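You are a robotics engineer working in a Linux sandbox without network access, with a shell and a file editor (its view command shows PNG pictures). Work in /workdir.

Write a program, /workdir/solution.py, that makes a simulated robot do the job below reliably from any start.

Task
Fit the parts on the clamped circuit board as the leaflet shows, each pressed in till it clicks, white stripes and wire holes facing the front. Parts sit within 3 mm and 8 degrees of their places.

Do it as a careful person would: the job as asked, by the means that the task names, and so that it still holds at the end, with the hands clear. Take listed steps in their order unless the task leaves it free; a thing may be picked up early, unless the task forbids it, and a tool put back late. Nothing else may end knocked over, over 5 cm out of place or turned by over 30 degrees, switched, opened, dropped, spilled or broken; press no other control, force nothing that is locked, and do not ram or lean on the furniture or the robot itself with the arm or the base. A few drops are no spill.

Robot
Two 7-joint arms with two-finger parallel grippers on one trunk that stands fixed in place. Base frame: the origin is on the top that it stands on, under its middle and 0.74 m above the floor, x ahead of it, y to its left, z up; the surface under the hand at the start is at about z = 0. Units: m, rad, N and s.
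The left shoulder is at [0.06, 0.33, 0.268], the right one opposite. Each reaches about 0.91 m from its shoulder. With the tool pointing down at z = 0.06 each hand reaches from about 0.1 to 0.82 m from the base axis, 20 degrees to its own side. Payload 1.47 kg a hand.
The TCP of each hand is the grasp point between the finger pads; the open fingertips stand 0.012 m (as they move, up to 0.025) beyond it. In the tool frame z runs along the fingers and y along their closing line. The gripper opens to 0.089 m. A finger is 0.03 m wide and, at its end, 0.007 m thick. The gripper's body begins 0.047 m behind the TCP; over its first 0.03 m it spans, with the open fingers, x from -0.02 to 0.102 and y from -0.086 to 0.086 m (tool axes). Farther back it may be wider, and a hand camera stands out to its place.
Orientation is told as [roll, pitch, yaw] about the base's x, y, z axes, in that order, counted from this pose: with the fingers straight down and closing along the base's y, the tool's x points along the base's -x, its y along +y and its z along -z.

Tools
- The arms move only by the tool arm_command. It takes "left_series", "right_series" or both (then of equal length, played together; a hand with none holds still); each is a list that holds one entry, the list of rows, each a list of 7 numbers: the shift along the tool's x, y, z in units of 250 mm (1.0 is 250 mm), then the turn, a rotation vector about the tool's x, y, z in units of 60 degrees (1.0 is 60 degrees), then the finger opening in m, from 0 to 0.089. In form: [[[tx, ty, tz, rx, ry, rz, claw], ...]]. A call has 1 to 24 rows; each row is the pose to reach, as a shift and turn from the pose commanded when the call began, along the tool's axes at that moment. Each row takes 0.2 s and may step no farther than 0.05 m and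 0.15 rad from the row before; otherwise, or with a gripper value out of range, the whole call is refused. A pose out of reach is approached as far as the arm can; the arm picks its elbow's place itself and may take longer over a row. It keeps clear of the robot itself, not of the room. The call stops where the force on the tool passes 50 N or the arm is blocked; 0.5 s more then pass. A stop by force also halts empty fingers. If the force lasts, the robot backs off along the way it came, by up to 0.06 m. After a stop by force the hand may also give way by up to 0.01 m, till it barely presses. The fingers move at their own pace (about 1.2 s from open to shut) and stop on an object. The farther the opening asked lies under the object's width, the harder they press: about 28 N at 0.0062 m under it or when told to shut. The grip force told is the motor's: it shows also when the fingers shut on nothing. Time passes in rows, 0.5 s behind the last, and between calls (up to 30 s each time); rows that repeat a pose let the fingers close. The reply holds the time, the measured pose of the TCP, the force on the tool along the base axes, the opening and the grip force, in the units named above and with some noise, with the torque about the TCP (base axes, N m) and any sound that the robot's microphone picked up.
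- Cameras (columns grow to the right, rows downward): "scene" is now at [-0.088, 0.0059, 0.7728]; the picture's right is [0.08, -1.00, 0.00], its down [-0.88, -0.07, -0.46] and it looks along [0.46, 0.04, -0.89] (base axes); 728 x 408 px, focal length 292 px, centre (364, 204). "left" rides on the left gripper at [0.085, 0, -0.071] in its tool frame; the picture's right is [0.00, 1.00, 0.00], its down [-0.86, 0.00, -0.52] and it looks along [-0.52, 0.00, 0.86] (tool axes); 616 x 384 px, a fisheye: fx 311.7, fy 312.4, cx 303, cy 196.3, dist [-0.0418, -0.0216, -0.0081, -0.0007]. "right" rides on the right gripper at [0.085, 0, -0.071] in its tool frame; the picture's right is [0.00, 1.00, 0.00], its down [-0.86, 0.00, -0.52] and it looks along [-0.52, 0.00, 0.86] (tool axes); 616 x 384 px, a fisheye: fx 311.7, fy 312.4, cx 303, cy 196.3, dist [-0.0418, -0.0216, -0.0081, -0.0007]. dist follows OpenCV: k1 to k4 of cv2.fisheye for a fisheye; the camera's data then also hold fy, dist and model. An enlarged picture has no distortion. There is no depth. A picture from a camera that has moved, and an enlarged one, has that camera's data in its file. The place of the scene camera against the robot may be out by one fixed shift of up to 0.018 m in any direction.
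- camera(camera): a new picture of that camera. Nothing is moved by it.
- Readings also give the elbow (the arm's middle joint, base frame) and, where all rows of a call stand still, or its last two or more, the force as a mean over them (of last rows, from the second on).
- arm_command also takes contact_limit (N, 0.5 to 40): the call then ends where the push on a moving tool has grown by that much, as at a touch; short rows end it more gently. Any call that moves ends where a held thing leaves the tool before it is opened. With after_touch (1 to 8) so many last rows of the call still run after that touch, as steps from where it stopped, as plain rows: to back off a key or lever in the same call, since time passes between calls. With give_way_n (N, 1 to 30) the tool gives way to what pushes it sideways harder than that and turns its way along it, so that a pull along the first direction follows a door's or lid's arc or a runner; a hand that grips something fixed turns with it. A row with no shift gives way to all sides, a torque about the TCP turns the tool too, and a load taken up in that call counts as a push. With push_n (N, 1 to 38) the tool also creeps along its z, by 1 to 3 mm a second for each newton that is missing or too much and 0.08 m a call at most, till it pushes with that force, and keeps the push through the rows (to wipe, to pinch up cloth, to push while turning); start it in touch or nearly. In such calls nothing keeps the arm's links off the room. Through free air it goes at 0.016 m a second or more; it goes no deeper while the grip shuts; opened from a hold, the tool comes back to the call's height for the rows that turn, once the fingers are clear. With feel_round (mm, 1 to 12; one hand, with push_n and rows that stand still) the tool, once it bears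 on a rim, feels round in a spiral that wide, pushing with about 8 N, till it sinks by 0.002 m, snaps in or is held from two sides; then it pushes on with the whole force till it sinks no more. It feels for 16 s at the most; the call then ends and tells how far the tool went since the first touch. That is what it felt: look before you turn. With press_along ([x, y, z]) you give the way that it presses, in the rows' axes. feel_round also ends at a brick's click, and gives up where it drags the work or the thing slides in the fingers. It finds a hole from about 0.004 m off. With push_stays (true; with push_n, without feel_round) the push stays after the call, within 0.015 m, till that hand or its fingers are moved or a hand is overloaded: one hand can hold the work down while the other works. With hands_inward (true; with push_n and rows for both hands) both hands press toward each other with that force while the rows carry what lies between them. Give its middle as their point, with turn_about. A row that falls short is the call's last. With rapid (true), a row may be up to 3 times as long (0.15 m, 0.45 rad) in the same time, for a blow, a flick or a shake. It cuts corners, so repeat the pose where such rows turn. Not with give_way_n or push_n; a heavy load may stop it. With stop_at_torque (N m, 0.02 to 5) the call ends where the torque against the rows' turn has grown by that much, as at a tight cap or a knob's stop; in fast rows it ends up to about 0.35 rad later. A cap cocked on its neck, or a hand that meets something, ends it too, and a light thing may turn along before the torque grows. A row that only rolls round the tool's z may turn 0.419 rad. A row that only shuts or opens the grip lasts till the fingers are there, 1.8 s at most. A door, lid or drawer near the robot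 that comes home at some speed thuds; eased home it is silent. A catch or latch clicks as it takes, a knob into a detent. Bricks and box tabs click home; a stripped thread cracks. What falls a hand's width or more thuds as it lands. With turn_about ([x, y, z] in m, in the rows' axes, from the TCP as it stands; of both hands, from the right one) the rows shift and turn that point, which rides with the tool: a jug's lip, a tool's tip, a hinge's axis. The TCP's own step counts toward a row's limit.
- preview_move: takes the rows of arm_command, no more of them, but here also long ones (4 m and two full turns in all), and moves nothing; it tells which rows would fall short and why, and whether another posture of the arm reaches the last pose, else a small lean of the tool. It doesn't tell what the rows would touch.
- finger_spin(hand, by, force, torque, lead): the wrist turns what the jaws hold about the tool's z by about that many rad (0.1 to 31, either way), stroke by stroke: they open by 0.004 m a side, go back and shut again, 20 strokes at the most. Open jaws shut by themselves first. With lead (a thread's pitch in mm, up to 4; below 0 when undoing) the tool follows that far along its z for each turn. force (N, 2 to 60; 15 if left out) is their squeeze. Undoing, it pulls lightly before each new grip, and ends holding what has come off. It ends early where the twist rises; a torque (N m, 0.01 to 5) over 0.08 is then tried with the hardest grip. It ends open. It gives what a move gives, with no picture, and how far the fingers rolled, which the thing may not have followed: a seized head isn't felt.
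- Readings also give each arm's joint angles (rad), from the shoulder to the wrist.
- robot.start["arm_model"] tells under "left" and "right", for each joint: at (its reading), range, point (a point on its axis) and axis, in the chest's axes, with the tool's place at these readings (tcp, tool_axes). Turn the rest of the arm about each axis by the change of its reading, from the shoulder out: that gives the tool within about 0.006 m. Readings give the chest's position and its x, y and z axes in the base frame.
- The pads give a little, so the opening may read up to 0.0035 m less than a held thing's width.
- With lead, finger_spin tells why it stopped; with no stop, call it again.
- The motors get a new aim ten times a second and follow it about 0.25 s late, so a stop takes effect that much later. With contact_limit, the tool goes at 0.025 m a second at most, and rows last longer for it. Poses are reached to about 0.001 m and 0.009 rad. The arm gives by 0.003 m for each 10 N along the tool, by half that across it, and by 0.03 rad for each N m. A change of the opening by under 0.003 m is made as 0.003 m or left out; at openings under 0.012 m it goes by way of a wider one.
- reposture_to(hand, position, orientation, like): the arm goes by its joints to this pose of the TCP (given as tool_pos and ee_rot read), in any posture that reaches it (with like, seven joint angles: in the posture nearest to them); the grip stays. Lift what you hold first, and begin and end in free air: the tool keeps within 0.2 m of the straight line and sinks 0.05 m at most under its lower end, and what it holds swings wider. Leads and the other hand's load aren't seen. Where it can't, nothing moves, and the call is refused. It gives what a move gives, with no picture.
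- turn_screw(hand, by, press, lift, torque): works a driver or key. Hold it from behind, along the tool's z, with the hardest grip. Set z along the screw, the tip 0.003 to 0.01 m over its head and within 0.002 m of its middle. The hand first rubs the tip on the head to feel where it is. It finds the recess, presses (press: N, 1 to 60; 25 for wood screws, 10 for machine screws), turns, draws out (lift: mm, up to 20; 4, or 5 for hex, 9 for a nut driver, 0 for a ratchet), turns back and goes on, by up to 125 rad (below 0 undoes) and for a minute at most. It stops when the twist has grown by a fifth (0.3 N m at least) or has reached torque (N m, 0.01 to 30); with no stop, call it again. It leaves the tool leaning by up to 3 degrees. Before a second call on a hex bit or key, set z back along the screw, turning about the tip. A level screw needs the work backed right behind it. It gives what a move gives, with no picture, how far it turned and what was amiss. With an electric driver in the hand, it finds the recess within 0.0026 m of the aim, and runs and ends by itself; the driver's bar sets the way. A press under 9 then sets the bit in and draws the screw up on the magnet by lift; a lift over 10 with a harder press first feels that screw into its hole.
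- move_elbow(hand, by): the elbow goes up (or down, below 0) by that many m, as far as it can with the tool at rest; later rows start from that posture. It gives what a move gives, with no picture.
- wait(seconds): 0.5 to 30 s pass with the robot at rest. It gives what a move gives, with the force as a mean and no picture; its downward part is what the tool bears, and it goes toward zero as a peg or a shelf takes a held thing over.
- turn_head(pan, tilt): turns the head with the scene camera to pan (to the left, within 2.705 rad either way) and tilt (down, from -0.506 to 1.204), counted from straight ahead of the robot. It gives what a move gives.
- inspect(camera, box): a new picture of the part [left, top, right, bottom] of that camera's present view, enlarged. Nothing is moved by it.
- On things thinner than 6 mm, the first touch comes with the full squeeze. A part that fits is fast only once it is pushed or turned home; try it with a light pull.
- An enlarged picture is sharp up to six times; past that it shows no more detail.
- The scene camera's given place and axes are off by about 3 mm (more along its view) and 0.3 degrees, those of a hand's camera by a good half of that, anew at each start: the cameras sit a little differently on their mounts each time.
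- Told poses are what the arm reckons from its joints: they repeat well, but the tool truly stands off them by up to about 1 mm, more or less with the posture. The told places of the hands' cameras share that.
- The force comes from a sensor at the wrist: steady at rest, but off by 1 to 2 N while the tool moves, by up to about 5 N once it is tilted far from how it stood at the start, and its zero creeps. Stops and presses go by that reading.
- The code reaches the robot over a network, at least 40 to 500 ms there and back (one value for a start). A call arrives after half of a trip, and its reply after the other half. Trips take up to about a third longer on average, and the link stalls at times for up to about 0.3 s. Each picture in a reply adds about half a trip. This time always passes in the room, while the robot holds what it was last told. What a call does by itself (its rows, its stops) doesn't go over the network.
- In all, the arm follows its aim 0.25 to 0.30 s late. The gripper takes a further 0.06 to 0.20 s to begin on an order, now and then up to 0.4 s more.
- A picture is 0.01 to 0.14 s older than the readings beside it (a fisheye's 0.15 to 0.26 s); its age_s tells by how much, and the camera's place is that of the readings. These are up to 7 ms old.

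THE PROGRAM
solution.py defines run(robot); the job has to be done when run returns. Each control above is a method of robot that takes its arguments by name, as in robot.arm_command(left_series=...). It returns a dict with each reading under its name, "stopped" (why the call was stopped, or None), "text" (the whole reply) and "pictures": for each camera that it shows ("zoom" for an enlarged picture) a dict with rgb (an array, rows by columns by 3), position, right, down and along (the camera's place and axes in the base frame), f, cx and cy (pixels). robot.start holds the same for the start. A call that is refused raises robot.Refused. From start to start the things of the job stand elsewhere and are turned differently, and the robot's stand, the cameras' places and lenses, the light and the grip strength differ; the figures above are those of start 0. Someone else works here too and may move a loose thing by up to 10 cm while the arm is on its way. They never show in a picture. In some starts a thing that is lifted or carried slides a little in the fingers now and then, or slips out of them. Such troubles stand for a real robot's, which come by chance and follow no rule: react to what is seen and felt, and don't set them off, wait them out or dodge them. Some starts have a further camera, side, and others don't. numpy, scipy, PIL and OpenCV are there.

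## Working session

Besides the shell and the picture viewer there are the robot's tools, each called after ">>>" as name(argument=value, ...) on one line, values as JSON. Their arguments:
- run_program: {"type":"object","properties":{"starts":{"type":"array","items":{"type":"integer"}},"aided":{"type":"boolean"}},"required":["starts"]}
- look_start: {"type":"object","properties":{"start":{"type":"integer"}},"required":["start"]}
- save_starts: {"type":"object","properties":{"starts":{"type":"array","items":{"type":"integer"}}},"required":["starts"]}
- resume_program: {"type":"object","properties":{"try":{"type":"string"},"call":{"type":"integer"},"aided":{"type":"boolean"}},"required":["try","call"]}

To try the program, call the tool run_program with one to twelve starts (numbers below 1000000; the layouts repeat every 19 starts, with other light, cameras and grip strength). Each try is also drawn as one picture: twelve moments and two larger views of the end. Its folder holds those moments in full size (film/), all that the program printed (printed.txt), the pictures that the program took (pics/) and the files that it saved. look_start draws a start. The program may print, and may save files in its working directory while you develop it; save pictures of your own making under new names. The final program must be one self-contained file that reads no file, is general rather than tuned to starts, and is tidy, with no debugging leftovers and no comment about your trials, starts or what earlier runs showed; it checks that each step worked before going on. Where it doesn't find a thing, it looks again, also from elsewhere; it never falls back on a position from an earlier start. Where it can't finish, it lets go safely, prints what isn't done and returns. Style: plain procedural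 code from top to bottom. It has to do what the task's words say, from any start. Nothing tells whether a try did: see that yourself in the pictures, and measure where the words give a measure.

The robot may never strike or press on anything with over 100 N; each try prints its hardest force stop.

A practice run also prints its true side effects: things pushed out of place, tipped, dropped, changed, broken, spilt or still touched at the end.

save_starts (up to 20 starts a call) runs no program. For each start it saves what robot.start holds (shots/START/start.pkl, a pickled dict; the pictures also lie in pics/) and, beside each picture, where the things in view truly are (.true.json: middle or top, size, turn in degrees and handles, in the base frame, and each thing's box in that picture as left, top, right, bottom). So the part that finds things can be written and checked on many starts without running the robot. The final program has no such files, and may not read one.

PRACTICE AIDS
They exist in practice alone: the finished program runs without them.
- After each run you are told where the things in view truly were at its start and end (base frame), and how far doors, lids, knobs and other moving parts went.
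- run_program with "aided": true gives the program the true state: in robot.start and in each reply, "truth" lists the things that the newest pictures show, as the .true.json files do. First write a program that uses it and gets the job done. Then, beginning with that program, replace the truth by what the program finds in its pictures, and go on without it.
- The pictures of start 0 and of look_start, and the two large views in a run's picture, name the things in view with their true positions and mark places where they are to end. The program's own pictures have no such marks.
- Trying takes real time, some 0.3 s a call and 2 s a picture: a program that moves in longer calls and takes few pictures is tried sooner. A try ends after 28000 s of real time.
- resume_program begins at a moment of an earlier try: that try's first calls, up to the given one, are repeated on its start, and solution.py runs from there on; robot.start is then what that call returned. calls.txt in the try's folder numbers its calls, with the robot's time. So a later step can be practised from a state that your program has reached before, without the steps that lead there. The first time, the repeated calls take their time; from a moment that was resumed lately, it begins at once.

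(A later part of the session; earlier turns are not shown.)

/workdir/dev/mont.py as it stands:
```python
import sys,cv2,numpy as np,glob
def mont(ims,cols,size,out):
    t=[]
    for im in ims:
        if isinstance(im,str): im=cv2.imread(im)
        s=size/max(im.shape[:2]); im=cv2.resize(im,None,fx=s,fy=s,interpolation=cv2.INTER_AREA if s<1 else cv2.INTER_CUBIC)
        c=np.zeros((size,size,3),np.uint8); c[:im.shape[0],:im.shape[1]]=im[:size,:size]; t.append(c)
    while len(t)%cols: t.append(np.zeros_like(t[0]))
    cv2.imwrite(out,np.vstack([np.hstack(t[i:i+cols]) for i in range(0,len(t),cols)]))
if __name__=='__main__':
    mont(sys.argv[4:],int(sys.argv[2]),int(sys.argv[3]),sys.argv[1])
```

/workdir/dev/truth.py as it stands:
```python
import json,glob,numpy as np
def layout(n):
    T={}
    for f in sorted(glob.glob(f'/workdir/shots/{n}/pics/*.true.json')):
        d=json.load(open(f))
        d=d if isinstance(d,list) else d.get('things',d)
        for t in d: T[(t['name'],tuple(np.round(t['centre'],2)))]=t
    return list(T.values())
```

```bash
cd /workdir; for r in 51 54 56 68; do echo "=========== $r"; ./lg 033_start$r | awk '/=====/{buf=""} {buf=buf"\n"$0} END{print buf}' | cut -c1-170 | head -40; done
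```

```text
=========== 51

458 ===== 8 transformer t 737.3 wall 709
465 examine d049 transformer [ 0.161 -0.334 0.012] -> transformer 157 [ 0.161 -0.337 0.017] tilt 0
465 plan transformer {'merit': (1.783), 'tips': ([ 0.157, -0.331, 0.017]), 'width': (0.031), 'opening': (0.045), 'role': 'anyhow', 'hand': 'right', 'stuck': False}
469 last look d050 right 70.0 [-1.1 1.3 0. ] [ 0. -0. 0.1]
471 close in None [ 0.3 0.4 -26.6]
474 refused right [-0.483 -0.101 -0.103 2.813 0.194 1.21 0.126] [-1.09 -0.654 1.237 2.679 0.497 1.533 2.74 ]
476 refused right [-0.754 -0.37 0.532 2.747 0.335 1.367 1.443] [-1.09 -0.654 1.237 2.679 0.497 1.533 2.74 ]
478 refused right [-0.894 -0.503 0.857 2.717 0.407 1.442 2.11 ] [-1.09 -0.654 1.237 2.679 0.497 1.533 2.74 ]
478 no way right [-0.894 -0.503 0.857 2.717 0.407 1.442 2.11 ] [-1.09 -0.654 1.237 2.679 0.497 1.533 2.74 ]
484 examine d051 transformer [ 0.161 -0.337 0.017] -> transformer 150 [ 0.161 -0.337 0.016] tilt 1
484 plan transformer {'merit': (1.667), 'tips': ([ 0.156, -0.331, 0.016]), 'width': (0.031), 'opening': (0.045), 'role': 'anyhow', 'hand': 'right', 'stuck': False}
488 last look d052 right 160.0 [0.4 0.1 0. ] [0.1 0. 0.1]
490 close in None [ 0.1 0.3 -24. ]
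498 examine d053 transformer [ 0.161 -0.337 0.016] -> transformer 146 [ 0.161 -0.337 0.018] tilt 1
498 plan transformer {'merit': (1.377), 'tips': ([ 0.147, -0.349, 0.023]), 'width': (0.038), 'opening': (0.052), 'role': 'anyhow', 'hand': 'right', 'stuck': False}
502 last look d054 right 169.0 [ 0.1 -0.3 -0. ] [0. 0.1 0. ]
504 close in None [ 0. 0.6 -41.7]
512 examine d055 transformer [ 0.161 -0.337 0.018] -> transformer 152 [ 0.161 -0.337 0.017] tilt 0
512 plan transformer {'merit': (1.296), 'tips': ([ 0.149, -0.323, 0.022]), 'width': (0.030), 'opening': (0.044), 'role': 'anyhow', 'hand': 'right', 'stuck': False}
516 last look d056 right 67.0 [-2. 2.2 0. ] [ 0.1 0. -0. ]
518 close in None [ 1.3 -0.3 -42.8]
526 examine d057 transformer [ 0.161 -0.337 0.017] -> transformer 135 [ 0.162 -0.337 0.018] tilt 0
526 plan transformer {'merit': (1.298), 'tips': ([ 0.148, -0.349, 0.023]), 'width': (0.038), 'opening': (0.052), 'role': 'anyhow', 'hand': 'left', 'stuck': False}
532 last look d058 left 120.0 [-1.7 -1.5 0. ] [-0. -0. 0.]
534 close in None [ 2. -0.7 -43.8]
543 examine d059 transformer [ 0.162 -0.337 0.018] -> transformer 147 [ 0.161 -0.337 0.018] tilt 1
543 plan transformer {'merit': (1.466), 'tips': ([ 0.155, -0.342, 0.029]), 'width': (0.038), 'opening': (0.052), 'role': 'anyhow', 'hand': 'right', 'stuck': False}
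547 last look d060 right 122.0 [-2. -2. 0.] [-0. -0.1 0. ]
549 close in None [ -0.3 -0. -31. ]
558 examine d061 transformer [ 0.161 -0.337 0.018] -> transformer 144 [ 0.162 -0.337 0.018] tilt 0
558 plan transformer {'merit': (1.061), 'tips': ([ 0.155, -0.342, 0.029]), 'width': (0.038), 'opening': (0.052), 'role': 'anyhow', 'hand': 'right', 'stuck': False}
562 last look d062 right 164.0 [-0.2 -0.1 -0. ] [-0.1 0.1 -0.1]
564 close in None [ 0.4 -0. -27.9]
573 examine d063 transformer [ 0.162 -0.337 0.018] -> transformer 136 [ 0.16 -0.337 0.015] tilt 2
573 plan transformer {'merit': (-0.070), 'tips': ([ 0.148, -0.323, 0.021]), 'width': (0.030), 'opening': (0.044), 'role': 'anyhow', 'hand': 'right', 'stuck': False}
577 last look d064 right 160.0 [0.6 0.2 0. ] [ 0.1 -0.1 -0. ]
579 close in None [ 0.5 0. -40.2]
587 examine d065 transformer [ 0.16 -0.337 0.015] -> transformer 147 [ 0.161 -0.337 0.017] tilt 1
587 plan transformer {'merit': (0.919), 'tips': ([ 0.165, -0.34 , 0.021]), 'width': (0.030), 'opening': (0.044), 'role': 'anyhow', 'hand': 'right', 'stuck': False}
=========== 54

277 ===== 4 output capacitor t 566.3 wall 505
286 examine d027 output capacitor [ 0.301 -0.362 0.012] -> output capacitor 55 [ 0.3 -0.36 0.008] tilt 91
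286 plan output capacitor None
292 examine d028 output capacitor [ 0.3 -0.36 0.008] -> output capacitor 53 [ 0.3 -0.36 0.009] tilt 94
292 plan output capacitor None
298 examine d029 output capacitor [ 0.3 -0.36 0.009] -> output capacitor 67 [ 0.3 -0.36 0.007] tilt 90
298 plan output capacitor None
304 examine d030 output capacitor [ 0.3 -0.36 0.007] -> output capacitor 69 [ 0.3 -0.36 0.007] tilt 90
304 plan output capacitor None
310 examine d031 output capacitor [ 0.3 -0.36 0.007] -> output capacitor 67 [ 0.3 -0.36 0.007] tilt 90
310 plan output capacitor None
316 examine d032 output capacitor [ 0.3 -0.36 0.007] -> output capacitor 64 [ 0.3 -0.36 0.008] tilt 90
316 plan output capacitor None
322 examine d033 output capacitor [ 0.3 -0.36 0.008] -> output capacitor 65 [ 0.3 -0.36 0.008] tilt 91
322 plan output capacitor None
328 examine d034 output capacitor [ 0.3 -0.36 0.008] -> output capacitor 62 [ 0.3 -0.36 0.007] tilt 90
328 plan output capacitor None
334 examine d035 output capacitor [ 0.3 -0.36 0.007] -> output capacitor 64 [ 0.3 -0.36 0.007] tilt 90
334 plan output capacitor None
340 examine d036 output capacitor [ 0.3 -0.36 0.007] -> output capacitor 69 [ 0.3 -0.36 0.007] tilt 90
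340 plan output capacitor None
346 closing mains terminal 48 [-0.266 0.149 0.154]
346 closing dimming module 51 [-0.315 0.103 0.132]
346 closing film capacitor 48 [-0.817 0.236 -0.014]
352 closing output terminal 32 [-1.151 0.051 0.19 ]
=========== 56

479 ===== 6 ring choke t 836.7 wall 825
486 examine d056 ring choke [ 0.416 -0.007 0.036] -> None -99
492 examine d057 ring choke [0.482 0.062 0.012] -> ring choke 93 [0.484 0.059 0.008] tilt 98
492 plan ring choke {'merit': (2.839), 'tips': ([0.504, 0.066, 0.004]), 'width': (0.028), 'opening': (0.042), 'role': 'foot', 'hand': 'left', 'stuck': False}
496 last look d058 left 98.0 [-0.4 -0.4 0. ] [ 0. -0. 0.]
498 close in None [0.1 0.1 0.4]
499 grip left ring choke 0.028 0.028 28.2
500 load [[-0.1 -0.1 -0.3 ]
 [ 0.01 -0.03 0.01]]
507 slipped 75 78
507 skewed 75 74
507 in hand d059 left 75.0 [-0.2 0.1 0.3] [-0. -0.3 0. ]
507 taking [-42.891 0. 17.039] 0.024 84.0
509 close in None [ 0.3 0.1 -0.1]
510 grip right ring choke 0.024 0.024 27.6
515 swing right [ 0.307 -0.058 0.169] [ 0.526 0.006 0.018 2.249 0.496 1.316 -0.259] 890.6 stopped (right hand): the held thing left the tool; the commanded pose is now th
515 no way right [ 0.447 -0.056 0.129 2.332 0.508 1.218 -0.023] [ 0.758 0.16 -0.005 2.175 -0.003 0.804 -2.387]
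515 LOST right ring choke [ 0.299 -0.057 0.161]
541 map d060 
547 examine d061 ring choke [0.433 0.015 0.036] -> ring choke 55 [0.428 0.02 0.035] tilt 98
547 plan ring choke None
553 examine d062 ring choke [0.403 0.008 0.036] -> ring choke 63 [0.428 0.02 0.036] tilt 98
553 plan ring choke None
559 examine d063 ring choke [0.428 0.02 0.036] -> ring choke 64 [0.428 0.02 0.035] tilt 98
559 plan ring choke None
565 examine d064 ring choke [0.428 0.02 0.035] -> ring choke 62 [0.428 0.02 0.035] tilt 98
565 plan ring choke None
571 examine d065 ring choke [0.428 0.02 0.035] -> ring choke 61 [0.428 0.02 0.036] tilt 98
571 plan ring choke None
577 examine d066 ring choke [0.428 0.02 0.036] -> ring choke 56 [0.428 0.02 0.036] tilt 98
577 plan ring choke None
583 examine d067 ring choke [0.428 0.02 0.036] -> ring choke 59 [0.428 0.02 0.035] tilt 98
583 plan ring choke None
589 examine d068 ring choke [0.428 0.02 0.035] -> ring choke 54 [0.428 0.019 0.036] tilt 98
589 plan ring choke None
595 examine d069 ring choke [0.428 0.019 0.036] -> ring choke 64 [0.428 0.02 0.035] tilt 98
595 plan ring choke None
601 closing mains terminal 38 [-0.312 0.131 0.184]
601 closing dimming module 48 [0.137 0.279 0.132]
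=========== 68

179 ===== 3 film capacitor t 356.3 wall 341
188 examine d017 film capacitor [ 0.278 -0.365 0.012] -> film capacitor 63 [ 0.279 -0.37 0.02 ] tilt 0
188 plan film capacitor {'merit': (2.001), 'tips': ([ 0.279, -0.371, 0.023]), 'width': (0.012), 'opening': (0.026), 'role': 'anyhow', 'hand': 'right', 'stuck': True}
192 last look d018 right 57.0 [-1.1 1.6 0. ] [0. 0. 0.1]
194 close in None [-0.6 -0.1 0.7]
200 press None None None [-3.5, 7.9, 15.4]
203 grip right film capacitor 0.012 0.012 28.0
204 rocked [[ 2.4 1.5 0.2 ]
 [ 0.15 -0.18 0.04]] {'left': 0.0, 'right': 0.015} stopped in row 4 (right hand): the force on the tool passed its limit at 50 N (the readings are from after the stop); t
207 grip right film capacitor 0.012 0.012 27.7
208 rocked [[-1.6 0.3 -0.1 ]
 [ 0.23 -0.18 0.01]] {'left': 0.0, 'right': 0.014} stopped in row 5 (right hand): the force on the tool passed its limit at 50 N (the readings are from after the stop) (h
211 grip right film capacitor 0.012 0.012 28.2
212 rocked [[-6. 0.7 3.1 ]
 [ 0.18 -0.66 -0.01]] {'left': 0.0, 'right': 0.013} None
215 grip right film capacitor 0.012 0.012 27.8
216 rocked [[-4.4 0.3 4.1 ]
 [ 0.36 -1.23 0.03]] {'left': 0.0, 'right': 0.014} None
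219 grip right film capacitor 0.012 0.012 28.0
220 rocked [[-3.5 -0.2 2.5 ]
 [ 0.36 -0.94 -0.01]] {'left': 0.0, 'right': 0.014} None
223 grip right film capacitor 0.012 0.012 28.4
224 rocked [[-3.3 -0.7 2.7 ]
 [ 0.33 -1.09 -0.06]] {'left': 0.0, 'right': 0.014} None
227 grip right film capacitor 0.012 0.012 27.7
228 rocked [[-3.9 -0.1 3.5 ]
 [ 0.3 -1.03 -0.04]] {'left': 0.0, 'right': 0.014} None
231 grip right film capacitor 0.012 0.012 27.7
232 rocked [[-2.9 -0.6 2.6 ]
 [ 0.27 -0.97 -0.06]] {'left': 0.0, 'right': 0.013} None
235 grip right film capacitor 0.012 0.012 27.8
236 rocked [[-3.3 -0.2 2.5 ]
 [ 0.23 -0.94 -0.06]] {'left': 0.0, 'right': 0.013} None
239 grip right film capacitor 0.012 0.012 28.0
240 rocked [[-3.2 -0.9 3.4 ]
 [ 0.28 -1.15 -0.07]] {'left': 0.0, 'right': 0.013} None
243 grip right film capacitor 0.012 0.012 28.3
244 rocked [[-4.9 -1.2 2.3 ]
 [ 0.34 -1.17 -0.13]] {'left': 0.0, 'right': 0.013} None
```

```bash
cd /workdir; python dev/mont.py pics/m.png 2 760 runs/033_start45/d005_examine.jpg runs/033_start54/d027_examine.jpg runs/033_start56/d061_examine.jpg runs/033_start68/d017_examine.jpg runs/033_start51/d049_examine.jpg runs/033_start56/d057_examine.jpg
```

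```text
(no output)
```

View /workdir/pics/m.png

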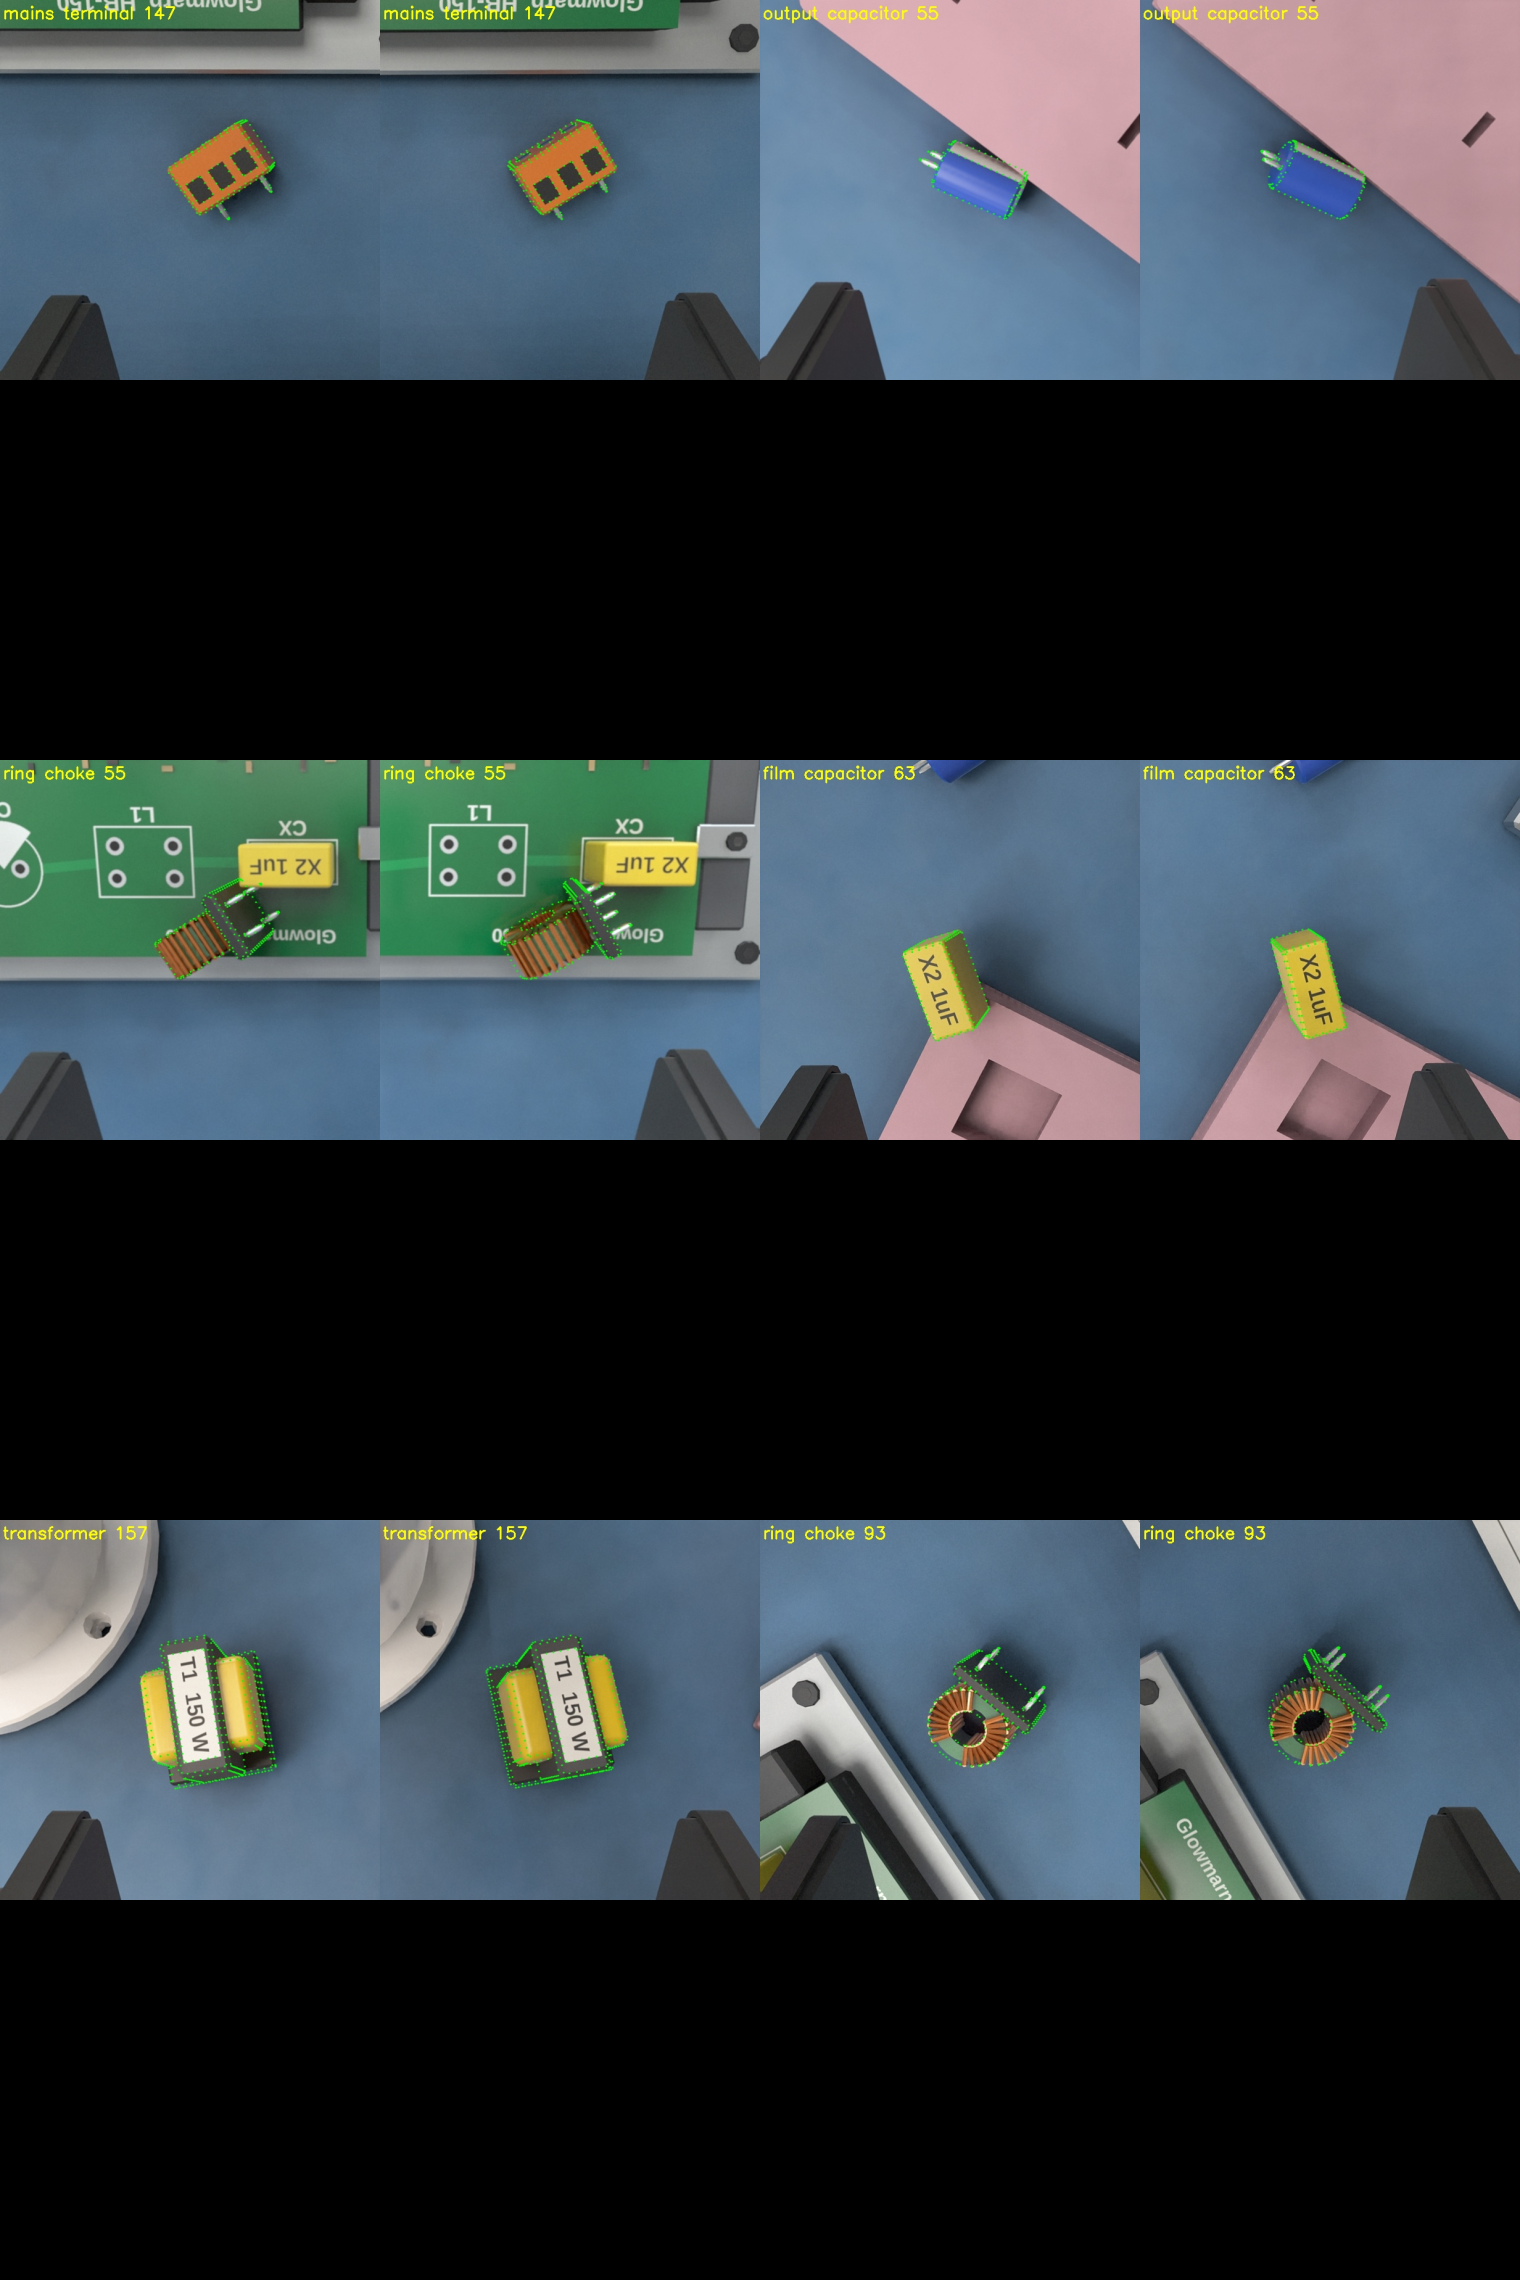

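```bash
cd /workdir; grep -A32 "^77 map" runs/033_start45/log.txt | grep "^    " | cut -c1-100; echo; grep -A32 "^541 map" runs/033_start56/log.txt | grep "^    " | cut -c1-100; cat dev/fake.py | head -150
```

```text
    [ 0.63  -0.296] 0.99 [38.31  0.    0.47  0.   -0.05] 
    [0.535 0.252] 0.97 [34.41  0.    0.    0.    0.28] 
    [0.458 0.038] 0.96 [34.87  0.34  0.    0.   -0.26] 
    [ 0.239 -0.097] 0.90 [27.93  0.    0.79  0.    0.11] 
    [0.225 0.299] 0.90 [29.93  0.    0.    0.   -0.47] 
    [ 0.165 -0.225] 0.86 [25.14  0.    0.    0.    0.39] 
    [0.154 0.252] 0.79 [26.46  0.44  0.05  0.   -0.3 ] 
    [ 0.211 -0.187] 0.72 [21.82  0.    0.    0.67 -0.09] 
    [ 0.492 -0.403] 0.70 [19.9   0.    0.    0.    0.24] 
    [ 0.302 -0.22 ] 0.69 [21.17  0.    0.    0.73 -0.13] 
    [0.485 0.037] 0.63 [11.14  0.89  0.    0.   -0.15] 
    [0.725 0.194] 0.59 [18.22  0.    0.    0.   -0.06] 
    [0.46 0.21] 0.56 [21.26  0.05  0.    0.    0.44]

    [ 0.181 -0.418] 0.99 [39.7   0.    0.42  0.   -0.02] 
    [0.132 0.195] 0.97 [34.53  0.    0.    0.    0.43] 
    [0.433 0.015] 0.94 [33.94  0.09  0.2   0.   -0.62] 
    [ 0.218 -0.012] 0.90 [30.59  0.    0.    0.   -0.39] 
    [0.225 0.22 ] 0.88 [29.66  0.    0.    0.   -0.5 ] 
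    [0.453 0.054] 0.87 [27.35  0.    0.    0.   -0.21] 
    [0.719 0.201] 0.75 [22.98  0.    0.    0.    0.11] 
    [0.403 0.008] 0.54 [12.65  0.    0.    0.   -0.4 ] 
    [ 0.406 -0.015] 0.36 [10.77  0.    0.    0.   -0.15] 
    [ 0.743 -0.217] 0.27 [8.72 0.   0.   0.   0.17]
# kinematic dry run of the planning layer over the 19 layouts
from lib import *
from truth import layout
import lib, collections
G=lib.__dict__
START=pickle.load(open('/workdir/shots/0/start.pkl','rb'))
BOARDS=[(.38,0),(.38,.15),(.38,-.15),(.28,-.05),(.38,.15),(.28,.1),(.33,0),(.38,-.05),(.38,-.05),(.38,-.05),(.33,.05),(.38,-.15),(.38,.15),(.33,.05),(.38,-.15),(.38,.05),(.33,0),(.38,.1),(.38,-.05)]
class Fake:
    class Refused(Exception): pass
    def __init__(s,n):
        s.start=START; s.arm={h:read_arm(START,h) for h in HANDS}; s.q={h:PARK.copy() for h in HANDS}; s.w=dict.fromkeys(HANDS,OPEN); s.t=0; s.n=0; s.gw=0.02; s.short=[]
    def reply(s):
        s.n+=1; r={'time_s':s.t,'stopped':None,'heard':'snap'}
        for h in HANDS:
            p,R,_,_=forward(s.arm[h],s.q[h])
            r.update({h+'_tool_pos':p[0],h+'_ee_rot':Rotation.from_matrix(R[0]@TOOL_DOWN).as_euler('xyz'),h+'_joint angles':s.q[h].copy(),h+'_width':s.w[h],h+'_grasp_force':0,h+'_contact_force':[0,0,0],h+'_moment':[0,0,0]})
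        return r
    def wait(s,seconds): s.t+=1; return s.reply()
    def reposture_to(s,hand,position,orientation,like):
        s.t+=1+np.abs(s.q[hand]-like).max(); s.q[hand]=np.array(like); return s.reply()
    def arm_command(s,**k):
        for h in HANDS:
            if h+'_series' in k:
                rows=k[h+'_series'][0]; p,R,_,_=forward(s.arm[h],s.q[h]); s.t+=.6+.2*len(rows)
                for row in rows:
                    row=np.array(row); q,ok=inverse(s.arm[h],(p[0]+R[0]@row[:3]*.25,R[0]@turn(row[3:6]*np.pi/3)),s.q[h],easing=0); s.q[h]=q[0]
                if not ok[0]: s.short.append(h)
                if 'push_n' in k: s.q[h]=inverse(s.arm[h],(p[0]-.008*UP,R[0]),s.q[h],easing=0)[0][0]
                if row[6]>0: s.w[h]=row[6]
                elif np.abs(row[:6]).max()==0 and 'push_n' not in k: s.w[h]=s.gw
        return s.reply()
def lying(kind,xy,rng,yaw=None):
    m=MODELS[kind]
    rolls=[rng.uniform(0,6.28)] if m['round'] else [0,np.pi] if kind!='output terminal' else [0,np.pi,np.pi/2]
    R=turn(UP*(rng.uniform(0,6.28) if yaw is None else yaw))@turn([np.pi/2,0,0])@turn(UP*rng.choice(rolls))
    if kind=='transformer' and rng.random()<.5: R=turn(UP*rng.uniform(0,6.28))
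    p=np.array([*xy,0])-R@m['middle']; p[2]=-(m['corners']@R[2]).min()
    return p,R
EV=collections.Counter(); LOG=[]
def dbg(tag,*a):
    if tag in('no path','no way','put down'): EV[tag]+=1; LOG.append((tag,a))
    if tag=='plan': EV['plan '+(a[1]['role'] if a[1] else 'NONE')]+=1; LOG.append((a[0],a[1] and (a[1]['role'],a[1]['hand'],a[1]['tips'])))
G['debug']=dbg
G['look']=lambda cell,hand,point,radius:{'tool':tool_pose(cell,hand)}
G['look_in_hand']=lambda cell,hand,also=None:True
G['best_fit']=lambda model,poses,*a:(99,poses[0])
G['find_rings']=lambda *a:(0,0)
G['fit_board']=lambda view,board,*a:(board,9)
_grip=G['grip']
def grip_(cell,hand,kind,pose,width):
    cell['robot'].gw=width; return _grip(cell,hand,kind,pose,width)
G['grip']=grip_
def find_(cell,kind):
    th=[t for t in cell['loose'] if t['kind']==kind]
    if not th: print('NOPLACE',LOG); raise SystemExit
    th=th[0]
    R=th['pose'][1]
    if abs(R[2,2])<.95:
        ax=np.cross(UP,R[:,2]); R=turn(unit(ax)*np.arcsin(R[2,2]))@R
    p=th['point']-R@MODELS[kind]['middle']; p[2]=-(MODELS[kind]['corners']@R[2]).min()+floor_under(cell,th['point'])
    th.update(as_thing(kind,(p,R)))
    if not two_views(cell,th['point'],.05): EV['NOVIEW']+=1; LOG.append(('NOVIEW',th['point']))
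    return th
G['find_part']=find_
def why(cell,kind):
    th=[t for t in cell['loose'] if t['kind']==kind][0]; pickle.dump(({k:v for k,v in cell.items() if k not in('robot',)},th),open(f'/tmp/fail_{EV["FAIL"]}_{sys.argv[2][6:8]}.pkl','wb'))
    return th['point'],[len(grasp_options(cell,th,r)) for r in ('foot','anyhow')]
def trial(n,seed):
    rng=np.random.default_rng(seed*100+n); L=layout(n); robot=Fake(n); cell=new_cell(robot); note(cell,robot.reply())
    get=lambda s:[t for t in L if s in t['name']]
    bx,by=BOARDS[n]
    cell['board']=np.array([bx,by,.024]),turn(-UP*np.pi/2)
    lf=get('leaflet')[0]; R=turn(UP*np.radians(lf['yaw']+90)); foot=np.array([*lf['centre'][:2],0])-R[:,0]*.09
    cell['tall']=[box((foot,R@LEAFLET_LEAN),(-12,-216,-15),(130,216,302)),box(standing(bx+.33,by-.5,np.pi/2),np.subtract(CARTON[0],6),np.add(CARTON[1],6)),box(standing(bx+.325,by+.52,np.pi/2),np.subtract(BIN[0],6),np.add(BIN[1],6))]
    cell['tall'][1]=box(standing(bx+.33,by-.5),np.subtract(CARTON[0],6),np.add(CARTON[1],6))
    cell['blocks']=[box(standing(*t['centre'][:2],np.radians(t['yaw']+90)),*BLOCK) for t in get('kitting')]; cell['low']=fixture_boxes(cell['board'])+cell['blocks']
    for t in L:
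        k=kind_of(t)
        if k in MODELS and not any(np.linalg.norm(o['point'][:2]-t['centre'][:2])<.02 for o in cell['loose']):
            for i in range(400):
                xy=np.array(t['centre'][:2])+rng.normal(0,i*5e-5,2); pose=shifted(lying(k,xy,rng),UP*floor_under(cell,np.array([*xy,0])))
                if box_distance(place(pose,np.vstack([MODELS[k]['corners'],MODELS[k]['edges'][::5,:3]])),cell['low']).min()>-1e-4: break
            cell['loose'].append(as_thing(k,pose))
    LOG.clear(); t0=time.process_time()
    for i in range(11):
        del LOG[:]
        if not any(t['kind']==PLACES[i][0] for t in cell['loose']): print('  absent',PLACES[i][0]); cell['fitted'].append(as_thing(PLACES[i][0],seat_on(cell['board'],i))); continue
        if not fit_part(cell,i): print('  FAIL',n,seed,PLACES[i][0],LOG[:3],why(cell,PLACES[i][0])); EV['FAIL']+=1; cell['fitted'].append(as_thing(PLACES[i][0],seat_on(cell['board'],i))); cell['holds']=dict.fromkeys(HANDS); cell['loose'].remove if 0 else forget(cell,[t for t in cell['loose'] if t['kind']==PLACES[i][0]][0])
        elif len(LOG)>3 or any(l[0] in('NOVIEW','no path') for l in LOG) or len(LOG)>1 and LOG[0][1][0]!='anyhow': print('  ',n,seed,LOG[:6])
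    if not all(park(cell,h) for h in HANDS): print('  NO PARK')
    print(n,(round(bx,2),round(by,2)),'calls',robot.n,'t',round(robot.t),'short',robot.short,'cpu',round(time.process_time()-t0),flush=True)
if __name__=='__main__':
    seed=int(sys.argv[1])
    for n in eval(sys.argv[2]): trial(n,seed)
    print(dict(EV))
```

```bash
cd /workdir; cat dev/guard.py; grep -n "^47[01] \|^489\|^490 \|^50[34] \|^51[78] \|^53[34] " runs/033_start51/trace.txt | cut -c1-900
```

```text
class _Abort(BaseException):
    pass
class _Proxy:
    def __init__(self, robot, limit):
        self.r, self.start, self.Refused, self.n, self.t0, self.limit = robot, robot.start, robot.Refused, 0, time.time(), limit
    def __getattr__(self, name):
        def call(**k):
            if time.time() - self.t0 > self.limit: raise _Abort('wall time')
            self.n += 1; _CALL[0] = self.n
            try: r = getattr(self.r, name)(**k)
            except self.Refused as e:
                with open('trace.txt', 'a') as f: print(self.n, name, 'REFUSED', e, file=f)
                raise
            hands = [h for h in HANDS if k.get('hand') == h or h + '_series' in k] or HANDS
            s = f"{self.n} w{time.time() - self.t0:.0f} t{r.get('time_s')} {name} "
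            for a, b in k.items():
                if a.endswith('_series'): s += f"{a[0]}{len(b[0])}x{(np.array(b[0][-1]) * ([250] * 3 + [60] * 3 + [1000])).round(1).tolist()} "
                elif a not in ('position', 'orientation', 'like', 'box', 'hand'): s += f'{a}={b} '
            for h in hands:
                if h + '_tool_pos' in r:
                    s += f"| {h[0]} p{(np.array(r[h + '_tool_pos']) * 1000).round(1).tolist()} F{r[h + '_contact_force']} w{r[h + '_width'] * 1000:.1f} g{r[h + '_grasp_force']} "
            if r.get('stopped'): s += 'STOP ' + r['stopped'][:110]
            if r.get('heard'): s += f" HEARD {r['heard']}"
            with open('trace.txt', 'a') as f: print(s, file=f)
            return r
        return call
_CALL = [0]
_run = run
def run(robot):
    try:
        if RESUME and robot.start['time_s'] > 1:
            import pickle
            cell = pickle.load(open(RESUME, 'rb')); cell['robot'] = _Proxy(robot, WALL_LIMIT); cell.setdefault('blocks', cell['low'][5:]); note(cell, robot.start); print(fit_parts(cell))
        else: _run(_Proxy(robot, WALL_LIMIT))
    except _Abort as e: print('ABORTED', e)
470:470 w725 t754.9 arm_command r1x[-0.8, 0.1, 11.5, -0.1, -0.1, -0.1, 45.1] | r p[183.2, -361.3, 58.8] F[-0.5, -0.4, -0.4] w45.1 g0.0 
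471:471 w726 t756.1 arm_command r7x[0.1, 0.3, 34.4, -0.1, -0.0, -0.1, 45.1] contact_limit=5 | r p[179.3, -357.8, 53.0] F[-0.4, -0.4, -0.3] w45.1 g0.0 
489:489 w743 t775.0 arm_command r1x[0.0, 0.3, 9.9, -0.2, 0.1, -0.0, 45.1] | r p[184.1, -362.3, 58.6] F[-0.4, -0.5, -0.1] w45.5 g0.0 
490:490 w744 t776.2 arm_command r7x[-0.7, -0.3, 34.6, 0.4, -0.2, -0.2, 45.1] contact_limit=5 | r p[179.6, -356.7, 50.8] F[-0.4, -0.3, -0.4] w45.5 g0.1 
503:503 w762 t798.5 arm_command r1x[0.4, -0.3, 9.7, 0.0, 0.1, -0.1, 52.0] | r p[183.2, -317.8, 70.2] F[-0.7, -0.5, 0.0] w52.2 g0.1 
504:504 w763 t799.3 arm_command r9x[0.1, -0.5, 42.9, 0.0, 0.1, -0.1, 52.0] contact_limit=5 | r p[182.5, -318.3, 69.4] F[-1.2, -0.8, -0.2] w52.2 g0.0 
517:517 w780 t819.5 arm_command r1x[-2.1, 0.4, 12.1, -0.2, 0.1, 0.1, 44.0] | r p[179.3, -356.8, 68.9] F[-0.5, 0.0, -0.6] w44.4 g0.0 
518:518 w781 t820.3 arm_command r9x[-1.4, 0.2, 42.6, 0.2, -0.2, -0.0, 44.0] contact_limit=5 | r p[179.4, -357.0, 69.0] F[-0.6, -0.4, -0.6] w44.4 g0.1 
533:533 w804 t844.4 arm_command l1x[-2.1, 0.2, 11.8, 0.1, -0.1, -0.1, 52.0] | l p[182.8, -317.6, 69.6] F[-0.4, 0.3, 0.9] w51.4 g0.1 
534:534 w804 t845.2 arm_command l9x[-2.0, 0.6, 43.8, 0.1, -0.1, -0.1, 52.0] contact_limit=5 | l p[182.9, -317.6, 69.6] F[-0.4, 0.2, 0.9] w51.4 g0.0 
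```

```bash
cd /workdir; ./lg 033_start44 | awk '/===== 9/{p=1} p' | cut -c1-200; cat dev/exp.py | head -40; cat dev/truth.py; cat dev/ed.py
```

```text
593 ===== 9 bulk capacitor t 1049.3 wall 991
602 examine d066 bulk capacitor [0.333 0.084 0.036] -> None -99
608 examine d067 bulk capacitor [0.553 0.153 0.012] -> bulk capacitor 93 [0.553 0.156 0.011] tilt 90
608 plan bulk capacitor {'merit': (3.176), 'tips': ([0.553, 0.172, 0.001]), 'width': (0.022), 'opening': (0.036), 'role': 'foot', 'hand': 'left', 'stuck': False}
615 last look d068 left 91.0 [-0.3 -0.4 -0. ] [-0. 0. -0.]
617 close in None [-0.3 0.5 0. ]
618 grip left bulk capacitor 0.022 0.021 27.7
619 load [[ 0.3 -0.1 -0.2 ]
 [ 0.03 0.04 0. ]]
626 slipped 74 74
626 skewed 74 74
626 rolled 74 75
626 in hand d069 left 74.0 [-0.5 0.2 -0.1] [-1.2 -0.4 0. ]
626 taking [-42.962 0. 15.233] 0.022 88.0
628 close in None [-0. -0.1 -0.2]
629 grip right bulk capacitor 0.022 0.022 27.9
638 slipped 73 76
638 skewed 73 74
638 rolled 73 75
638 in hand d070 right 73.0 [-0.2 -0. 0.7] [-0. 0.5 -0.2]
638 aim 1 [ 0.36 -0.426 0. ]
640 press stopped in row 3 (right hand): it sank and bears again, or is held from two sides; the commanded pose is now the measured one snap [-0.000, -0.000, -0.005] [0.3, -0.6, 0.7]
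640 height -0.236 [-0.165 0.107 -0.239]
642 ===== 10 bulk capacitor t 1135.8 wall 1060
649 examine d071 bulk capacitor [ 0.276 -0.147 0.021] -> None -99
657 examine d072 bulk capacitor [0.418 0.12 0.012] -> bulk capacitor 94 [0.406 0.12 0.017] tilt 111
657 plan bulk capacitor {'merit': (1.175), 'tips': ([0.392, 0.118, 0.023]), 'width': (0.022), 'opening': (0.036), 'role': 'foot', 'hand': 'left', 'stuck': False}
661 last look d073 left 113.0 [ 0.3 -0.3 -0. ] [-0. -0. 0.2]
663 close in None [ 0. 0. -0.4]
664 grip left bulk capacitor 0.022 0.022 27.7
665 load [[ 0. 0.6 -0.9 ]
 [-0.08 0.07 0.05]]
672 slipped 77 76
672 skewed 77 82
672 rolled 77 78
672 in hand d074 left 77.0 [-0.4 0.1 -0.1] [-2.5 -0.1 0.2]
672 taking [-42.96 0. 19.133] 0.022 88.0
674 close in None [-0. 0.1 -0.3]
675 grip right bulk capacitor 0.022 0.022 28.2
684 slipped 71 82
684 skewed 82 83
684 rolled 82 87
684 in hand d075 right 82.0 [-1.3 -0.1 2.1] [ 0.1 1.5 -1.8]
684 aim 2 [ 0.32 -0.66 0. ]
686 press stopped in row 3 (right hand): it sank and bears again, or is held from two sides; the commanded pose is now the measured one None [-0.002, 0.001, -0.005] [1.0, -0.2, 1.1]
686 height -1.097 [-1.925 2.397 -1.23 ]
688 slipped 56 60
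688 skewed 56 65
688 rolled 56 69
688 in hand d076 right 69.0 [-0.9 -0.1 -0.6] [ -32.1 0.5 -146.9]
692 standing d077 right 29.0 [-0. -0. -2.6] [-0. -0.1 0. ]
696 fingertips False None [2.779 1.057 2.236] [-4.6, -12.4, 30.9]
700 standing d078 right 18.0 [-0. 0. -4.3] [-0. -0. -0.]
707 closing mains terminal 70 [ 0.277 -0.165 0.062]
707 closing dimming module 48 [ 0.295 -0.058 -0.106]
707 closing film capacitor 58 [ 0.194 -0.388 0.109]
707 closing ring choke 31 [0.255 0.092 0.013]
707 closing bulk capacitor 50 [ 0.159 0.409 -0.282]
707 closing bulk capacitor -11 [-0.151 1.049 -0.373]
713 closing output terminal 27 [-0.26 0.095 -0.13 ]
713 closing output capacitor 33 [0.353 1.32 0.04 ]
713 closing output capacitor 34 [ 0.365 -0.033 0.002]
713 closing transistor cooler 45 [ 0.324 0.263 -0.19 ]
713 closing transformer 137 [0.529 0.577 0.873]

def run(robot):
    robot = _Proxy(robot, 400)
    import pickle
    cell = pickle.load(open('/workdir/runs/031_start47/cell9.pkl', 'rb')); cell['robot'] = robot; note(cell, robot.start)
    cell['asked'] = dict(cell['width']); cell["failed"] = {hand: [] for hand in HANDS}
    d = pickle.load(open('/workdir/runs/031_start47/d060_examine.pkl', 'rb'))
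    thing = enter(cell, d['kind'], d['pose'])
    park(cell, 'left'); park(cell, 'right')
    plan = plan_grasp(cell, thing, ("top", "foot"))
    hand = plan['hand']; set_fingers(cell, hand, plan['opening']); print(go_to(cell, hand, plan['way']), joints_of(cell, hand), plan['tool'])
    def prev(goal, tag):
        p, R = tool_pose(cell, hand)
        row = np.concatenate([R.T @ (goal[0] - p) / .25, R.T @ turn_between(R, goal[1]) / (np.pi / 3)])
        rows = [(row * k / 9).tolist() + [plan['opening']] for k in range(1, 10)]
        r = robot.preview_move(right_series=[rows]); print(tag, r['text'][:700], [k for k in r])
    prev(plan['tool'], 'park')
    robot.camera(camera='scene')
    for q in ([-2.4, -0.45, 0, 2.5, 0, 1.1, -1], [-0.6, -0.45, 0, 2.5, 0, 1.1, -1], [-1.45, 0.1, 0, 2.0, 0, 1.1, -1]):
        print(travel(cell, 'left', np.array(q)), joints_of(cell, 'left')); prev(plan['tool'], q)
import json,glob,numpy as np
def layout(n):
    T={}
    for f in sorted(glob.glob(f'/workdir/shots/{n}/pics/*.true.json')):
        d=json.load(open(f))
        d=d if isinstance(d,list) else d.get('things',d)
        for t in d: T[(t['name'],tuple(np.round(t['centre'],2)))]=t
    return list(T.values())
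def sub(path, old, new, count=1):
    path='/workdir/'+path; s=open(path).read(); assert old in s, (path, old[:60]); open(path,'w').write(s.replace(old,new,count))
def between(path, a, b, new):
    path='/workdir/'+path; s=open(path).read(); i=s.index(a); j=s.index(b,i) if b else len(s); open(path,'w').write(s[:i]+new+s[j:])
V,X,A,M,C,S,F,G,I='src/c_vision.py src/c_xboard.py src/d_arms.py src/e_move.py src/f_calib.py src/f_survey.py src/g_find.py src/h_grasp.py src/i_fit.py'.split()
B='src/b_models.py'
```

```bash
cd /workdir; python dev/mont.py pics/m.png 3 480 runs/033_start44/d07[4-8]_*.jpg runs/033_start44/d070_*.jpg; grep -n "^68[4-9] \|^69[0-7] " runs/033_start44/trace.txt | cut -c1-260; tail -3 runs/033_start44/printed.txt | cut -c1-300
```

```text
684:684 w1118 tNone inspect camera=right 
685:685 w1121 t1207.2 arm_command r3x[4.6, 0.9, 9.6, -0.4, -1.4, 1.8, 0.0] contact_limit=5 | r p[302.8, 6.6, 75.6] F[0.6, -0.4, -0.3] w22.1 g28.3 
686:686 w1129 t1217.0 arm_command r3x[0.0, 0.0, 0.0, 0.0, 0.0, 0.0, 0.0] push_n=22 press_along=[0.22700374331370846, -0.004869449138858159, 0.9738817120095478] feel_round=4 | r p[300.3, 8.4, 65.9] F[1.0, -0.2, 1.1] w21.6 g27.8 STOP stopped in row 3 (right hand
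687:687 w1129 t1218.2 wait seconds=0.5 | l p[99.9, 661.0, 217.9] F[-0.2, 0.0, -0.3] w35.5 g0.1 | r p[300.4, 8.5, 65.9] F[0.7, -0.7, 0.5] w21.6 g27.3 
688:688 w1130 tNone inspect camera=right 
689:689 w1132 t1220.3 arm_command r1x[0.0, 0.0, 0.0, 0.0, 0.0, 0.0, 29.6] | r p[300.3, 8.5, 65.9] F[0.2, -0.3, 0.1] w29.6 g0.1 
690:690 w1133 t1221.5 arm_command r3x[0.0, -0.0, -45.0, 0.0, 0.0, 0.0, 29.6] | r p[298.5, 20.0, 109.3] F[0.5, -0.3, 0.2] w29.6 g0.1 
691:691 w1133 t1222.6 wait seconds=0.5 | l p[99.9, 661.0, 217.9] F[-0.1, -0.1, -0.3] w35.5 g0.1 | r p[298.6, 20.0, 109.4] F[0.5, -0.3, 0.2] w29.6 g0.1 
692:692 w1134 tNone inspect camera=right 
693:693 w1135 t1223.9 arm_command r2x[-18.5, 5.7, 1.1, 3.5, 14.1, 0.4, 29.6] | r p[302.2, 1.3, 113.4] F[-0.3, -0.9, -0.1] w29.6 g0.0 
694:694 w1136 t1225.4 arm_command r1x[0.0, 0.0, 0.0, 0.0, 0.0, 0.0, 0.0] | r p[302.1, 1.0, 113.2] F[0.3, -0.2, 0.1] w0.0 g22.2 
695:695 w1136 t1226.2 arm_command r1x[0.3, -0.3, 22.0, 0.3, 0.2, 0.2, 0.0] | r p[301.9, 0.6, 91.5] F[0.3, -0.5, -0.2] w0.0 g22.7 
696:696 w1139 t1231.1 arm_command r21x[0.6, -0.0, 20.3, -0.2, -0.2, -0.3, 0.0] contact_limit=36 | r p[304.7, 2.3, 85.4] F[-4.6, -12.4, 30.9] w0.0 g22.3 
697:697 w1140 t1232.3 arm_command r3x[0.0, 0.0, -45.0, 0.0, 0.0, 0.0, 0.0] | r p[301.4, 2.4, 115.7] F[0.3, -0.2, -0.2] w0.0 g22.8 
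All parts are fitted and clicked home.
```

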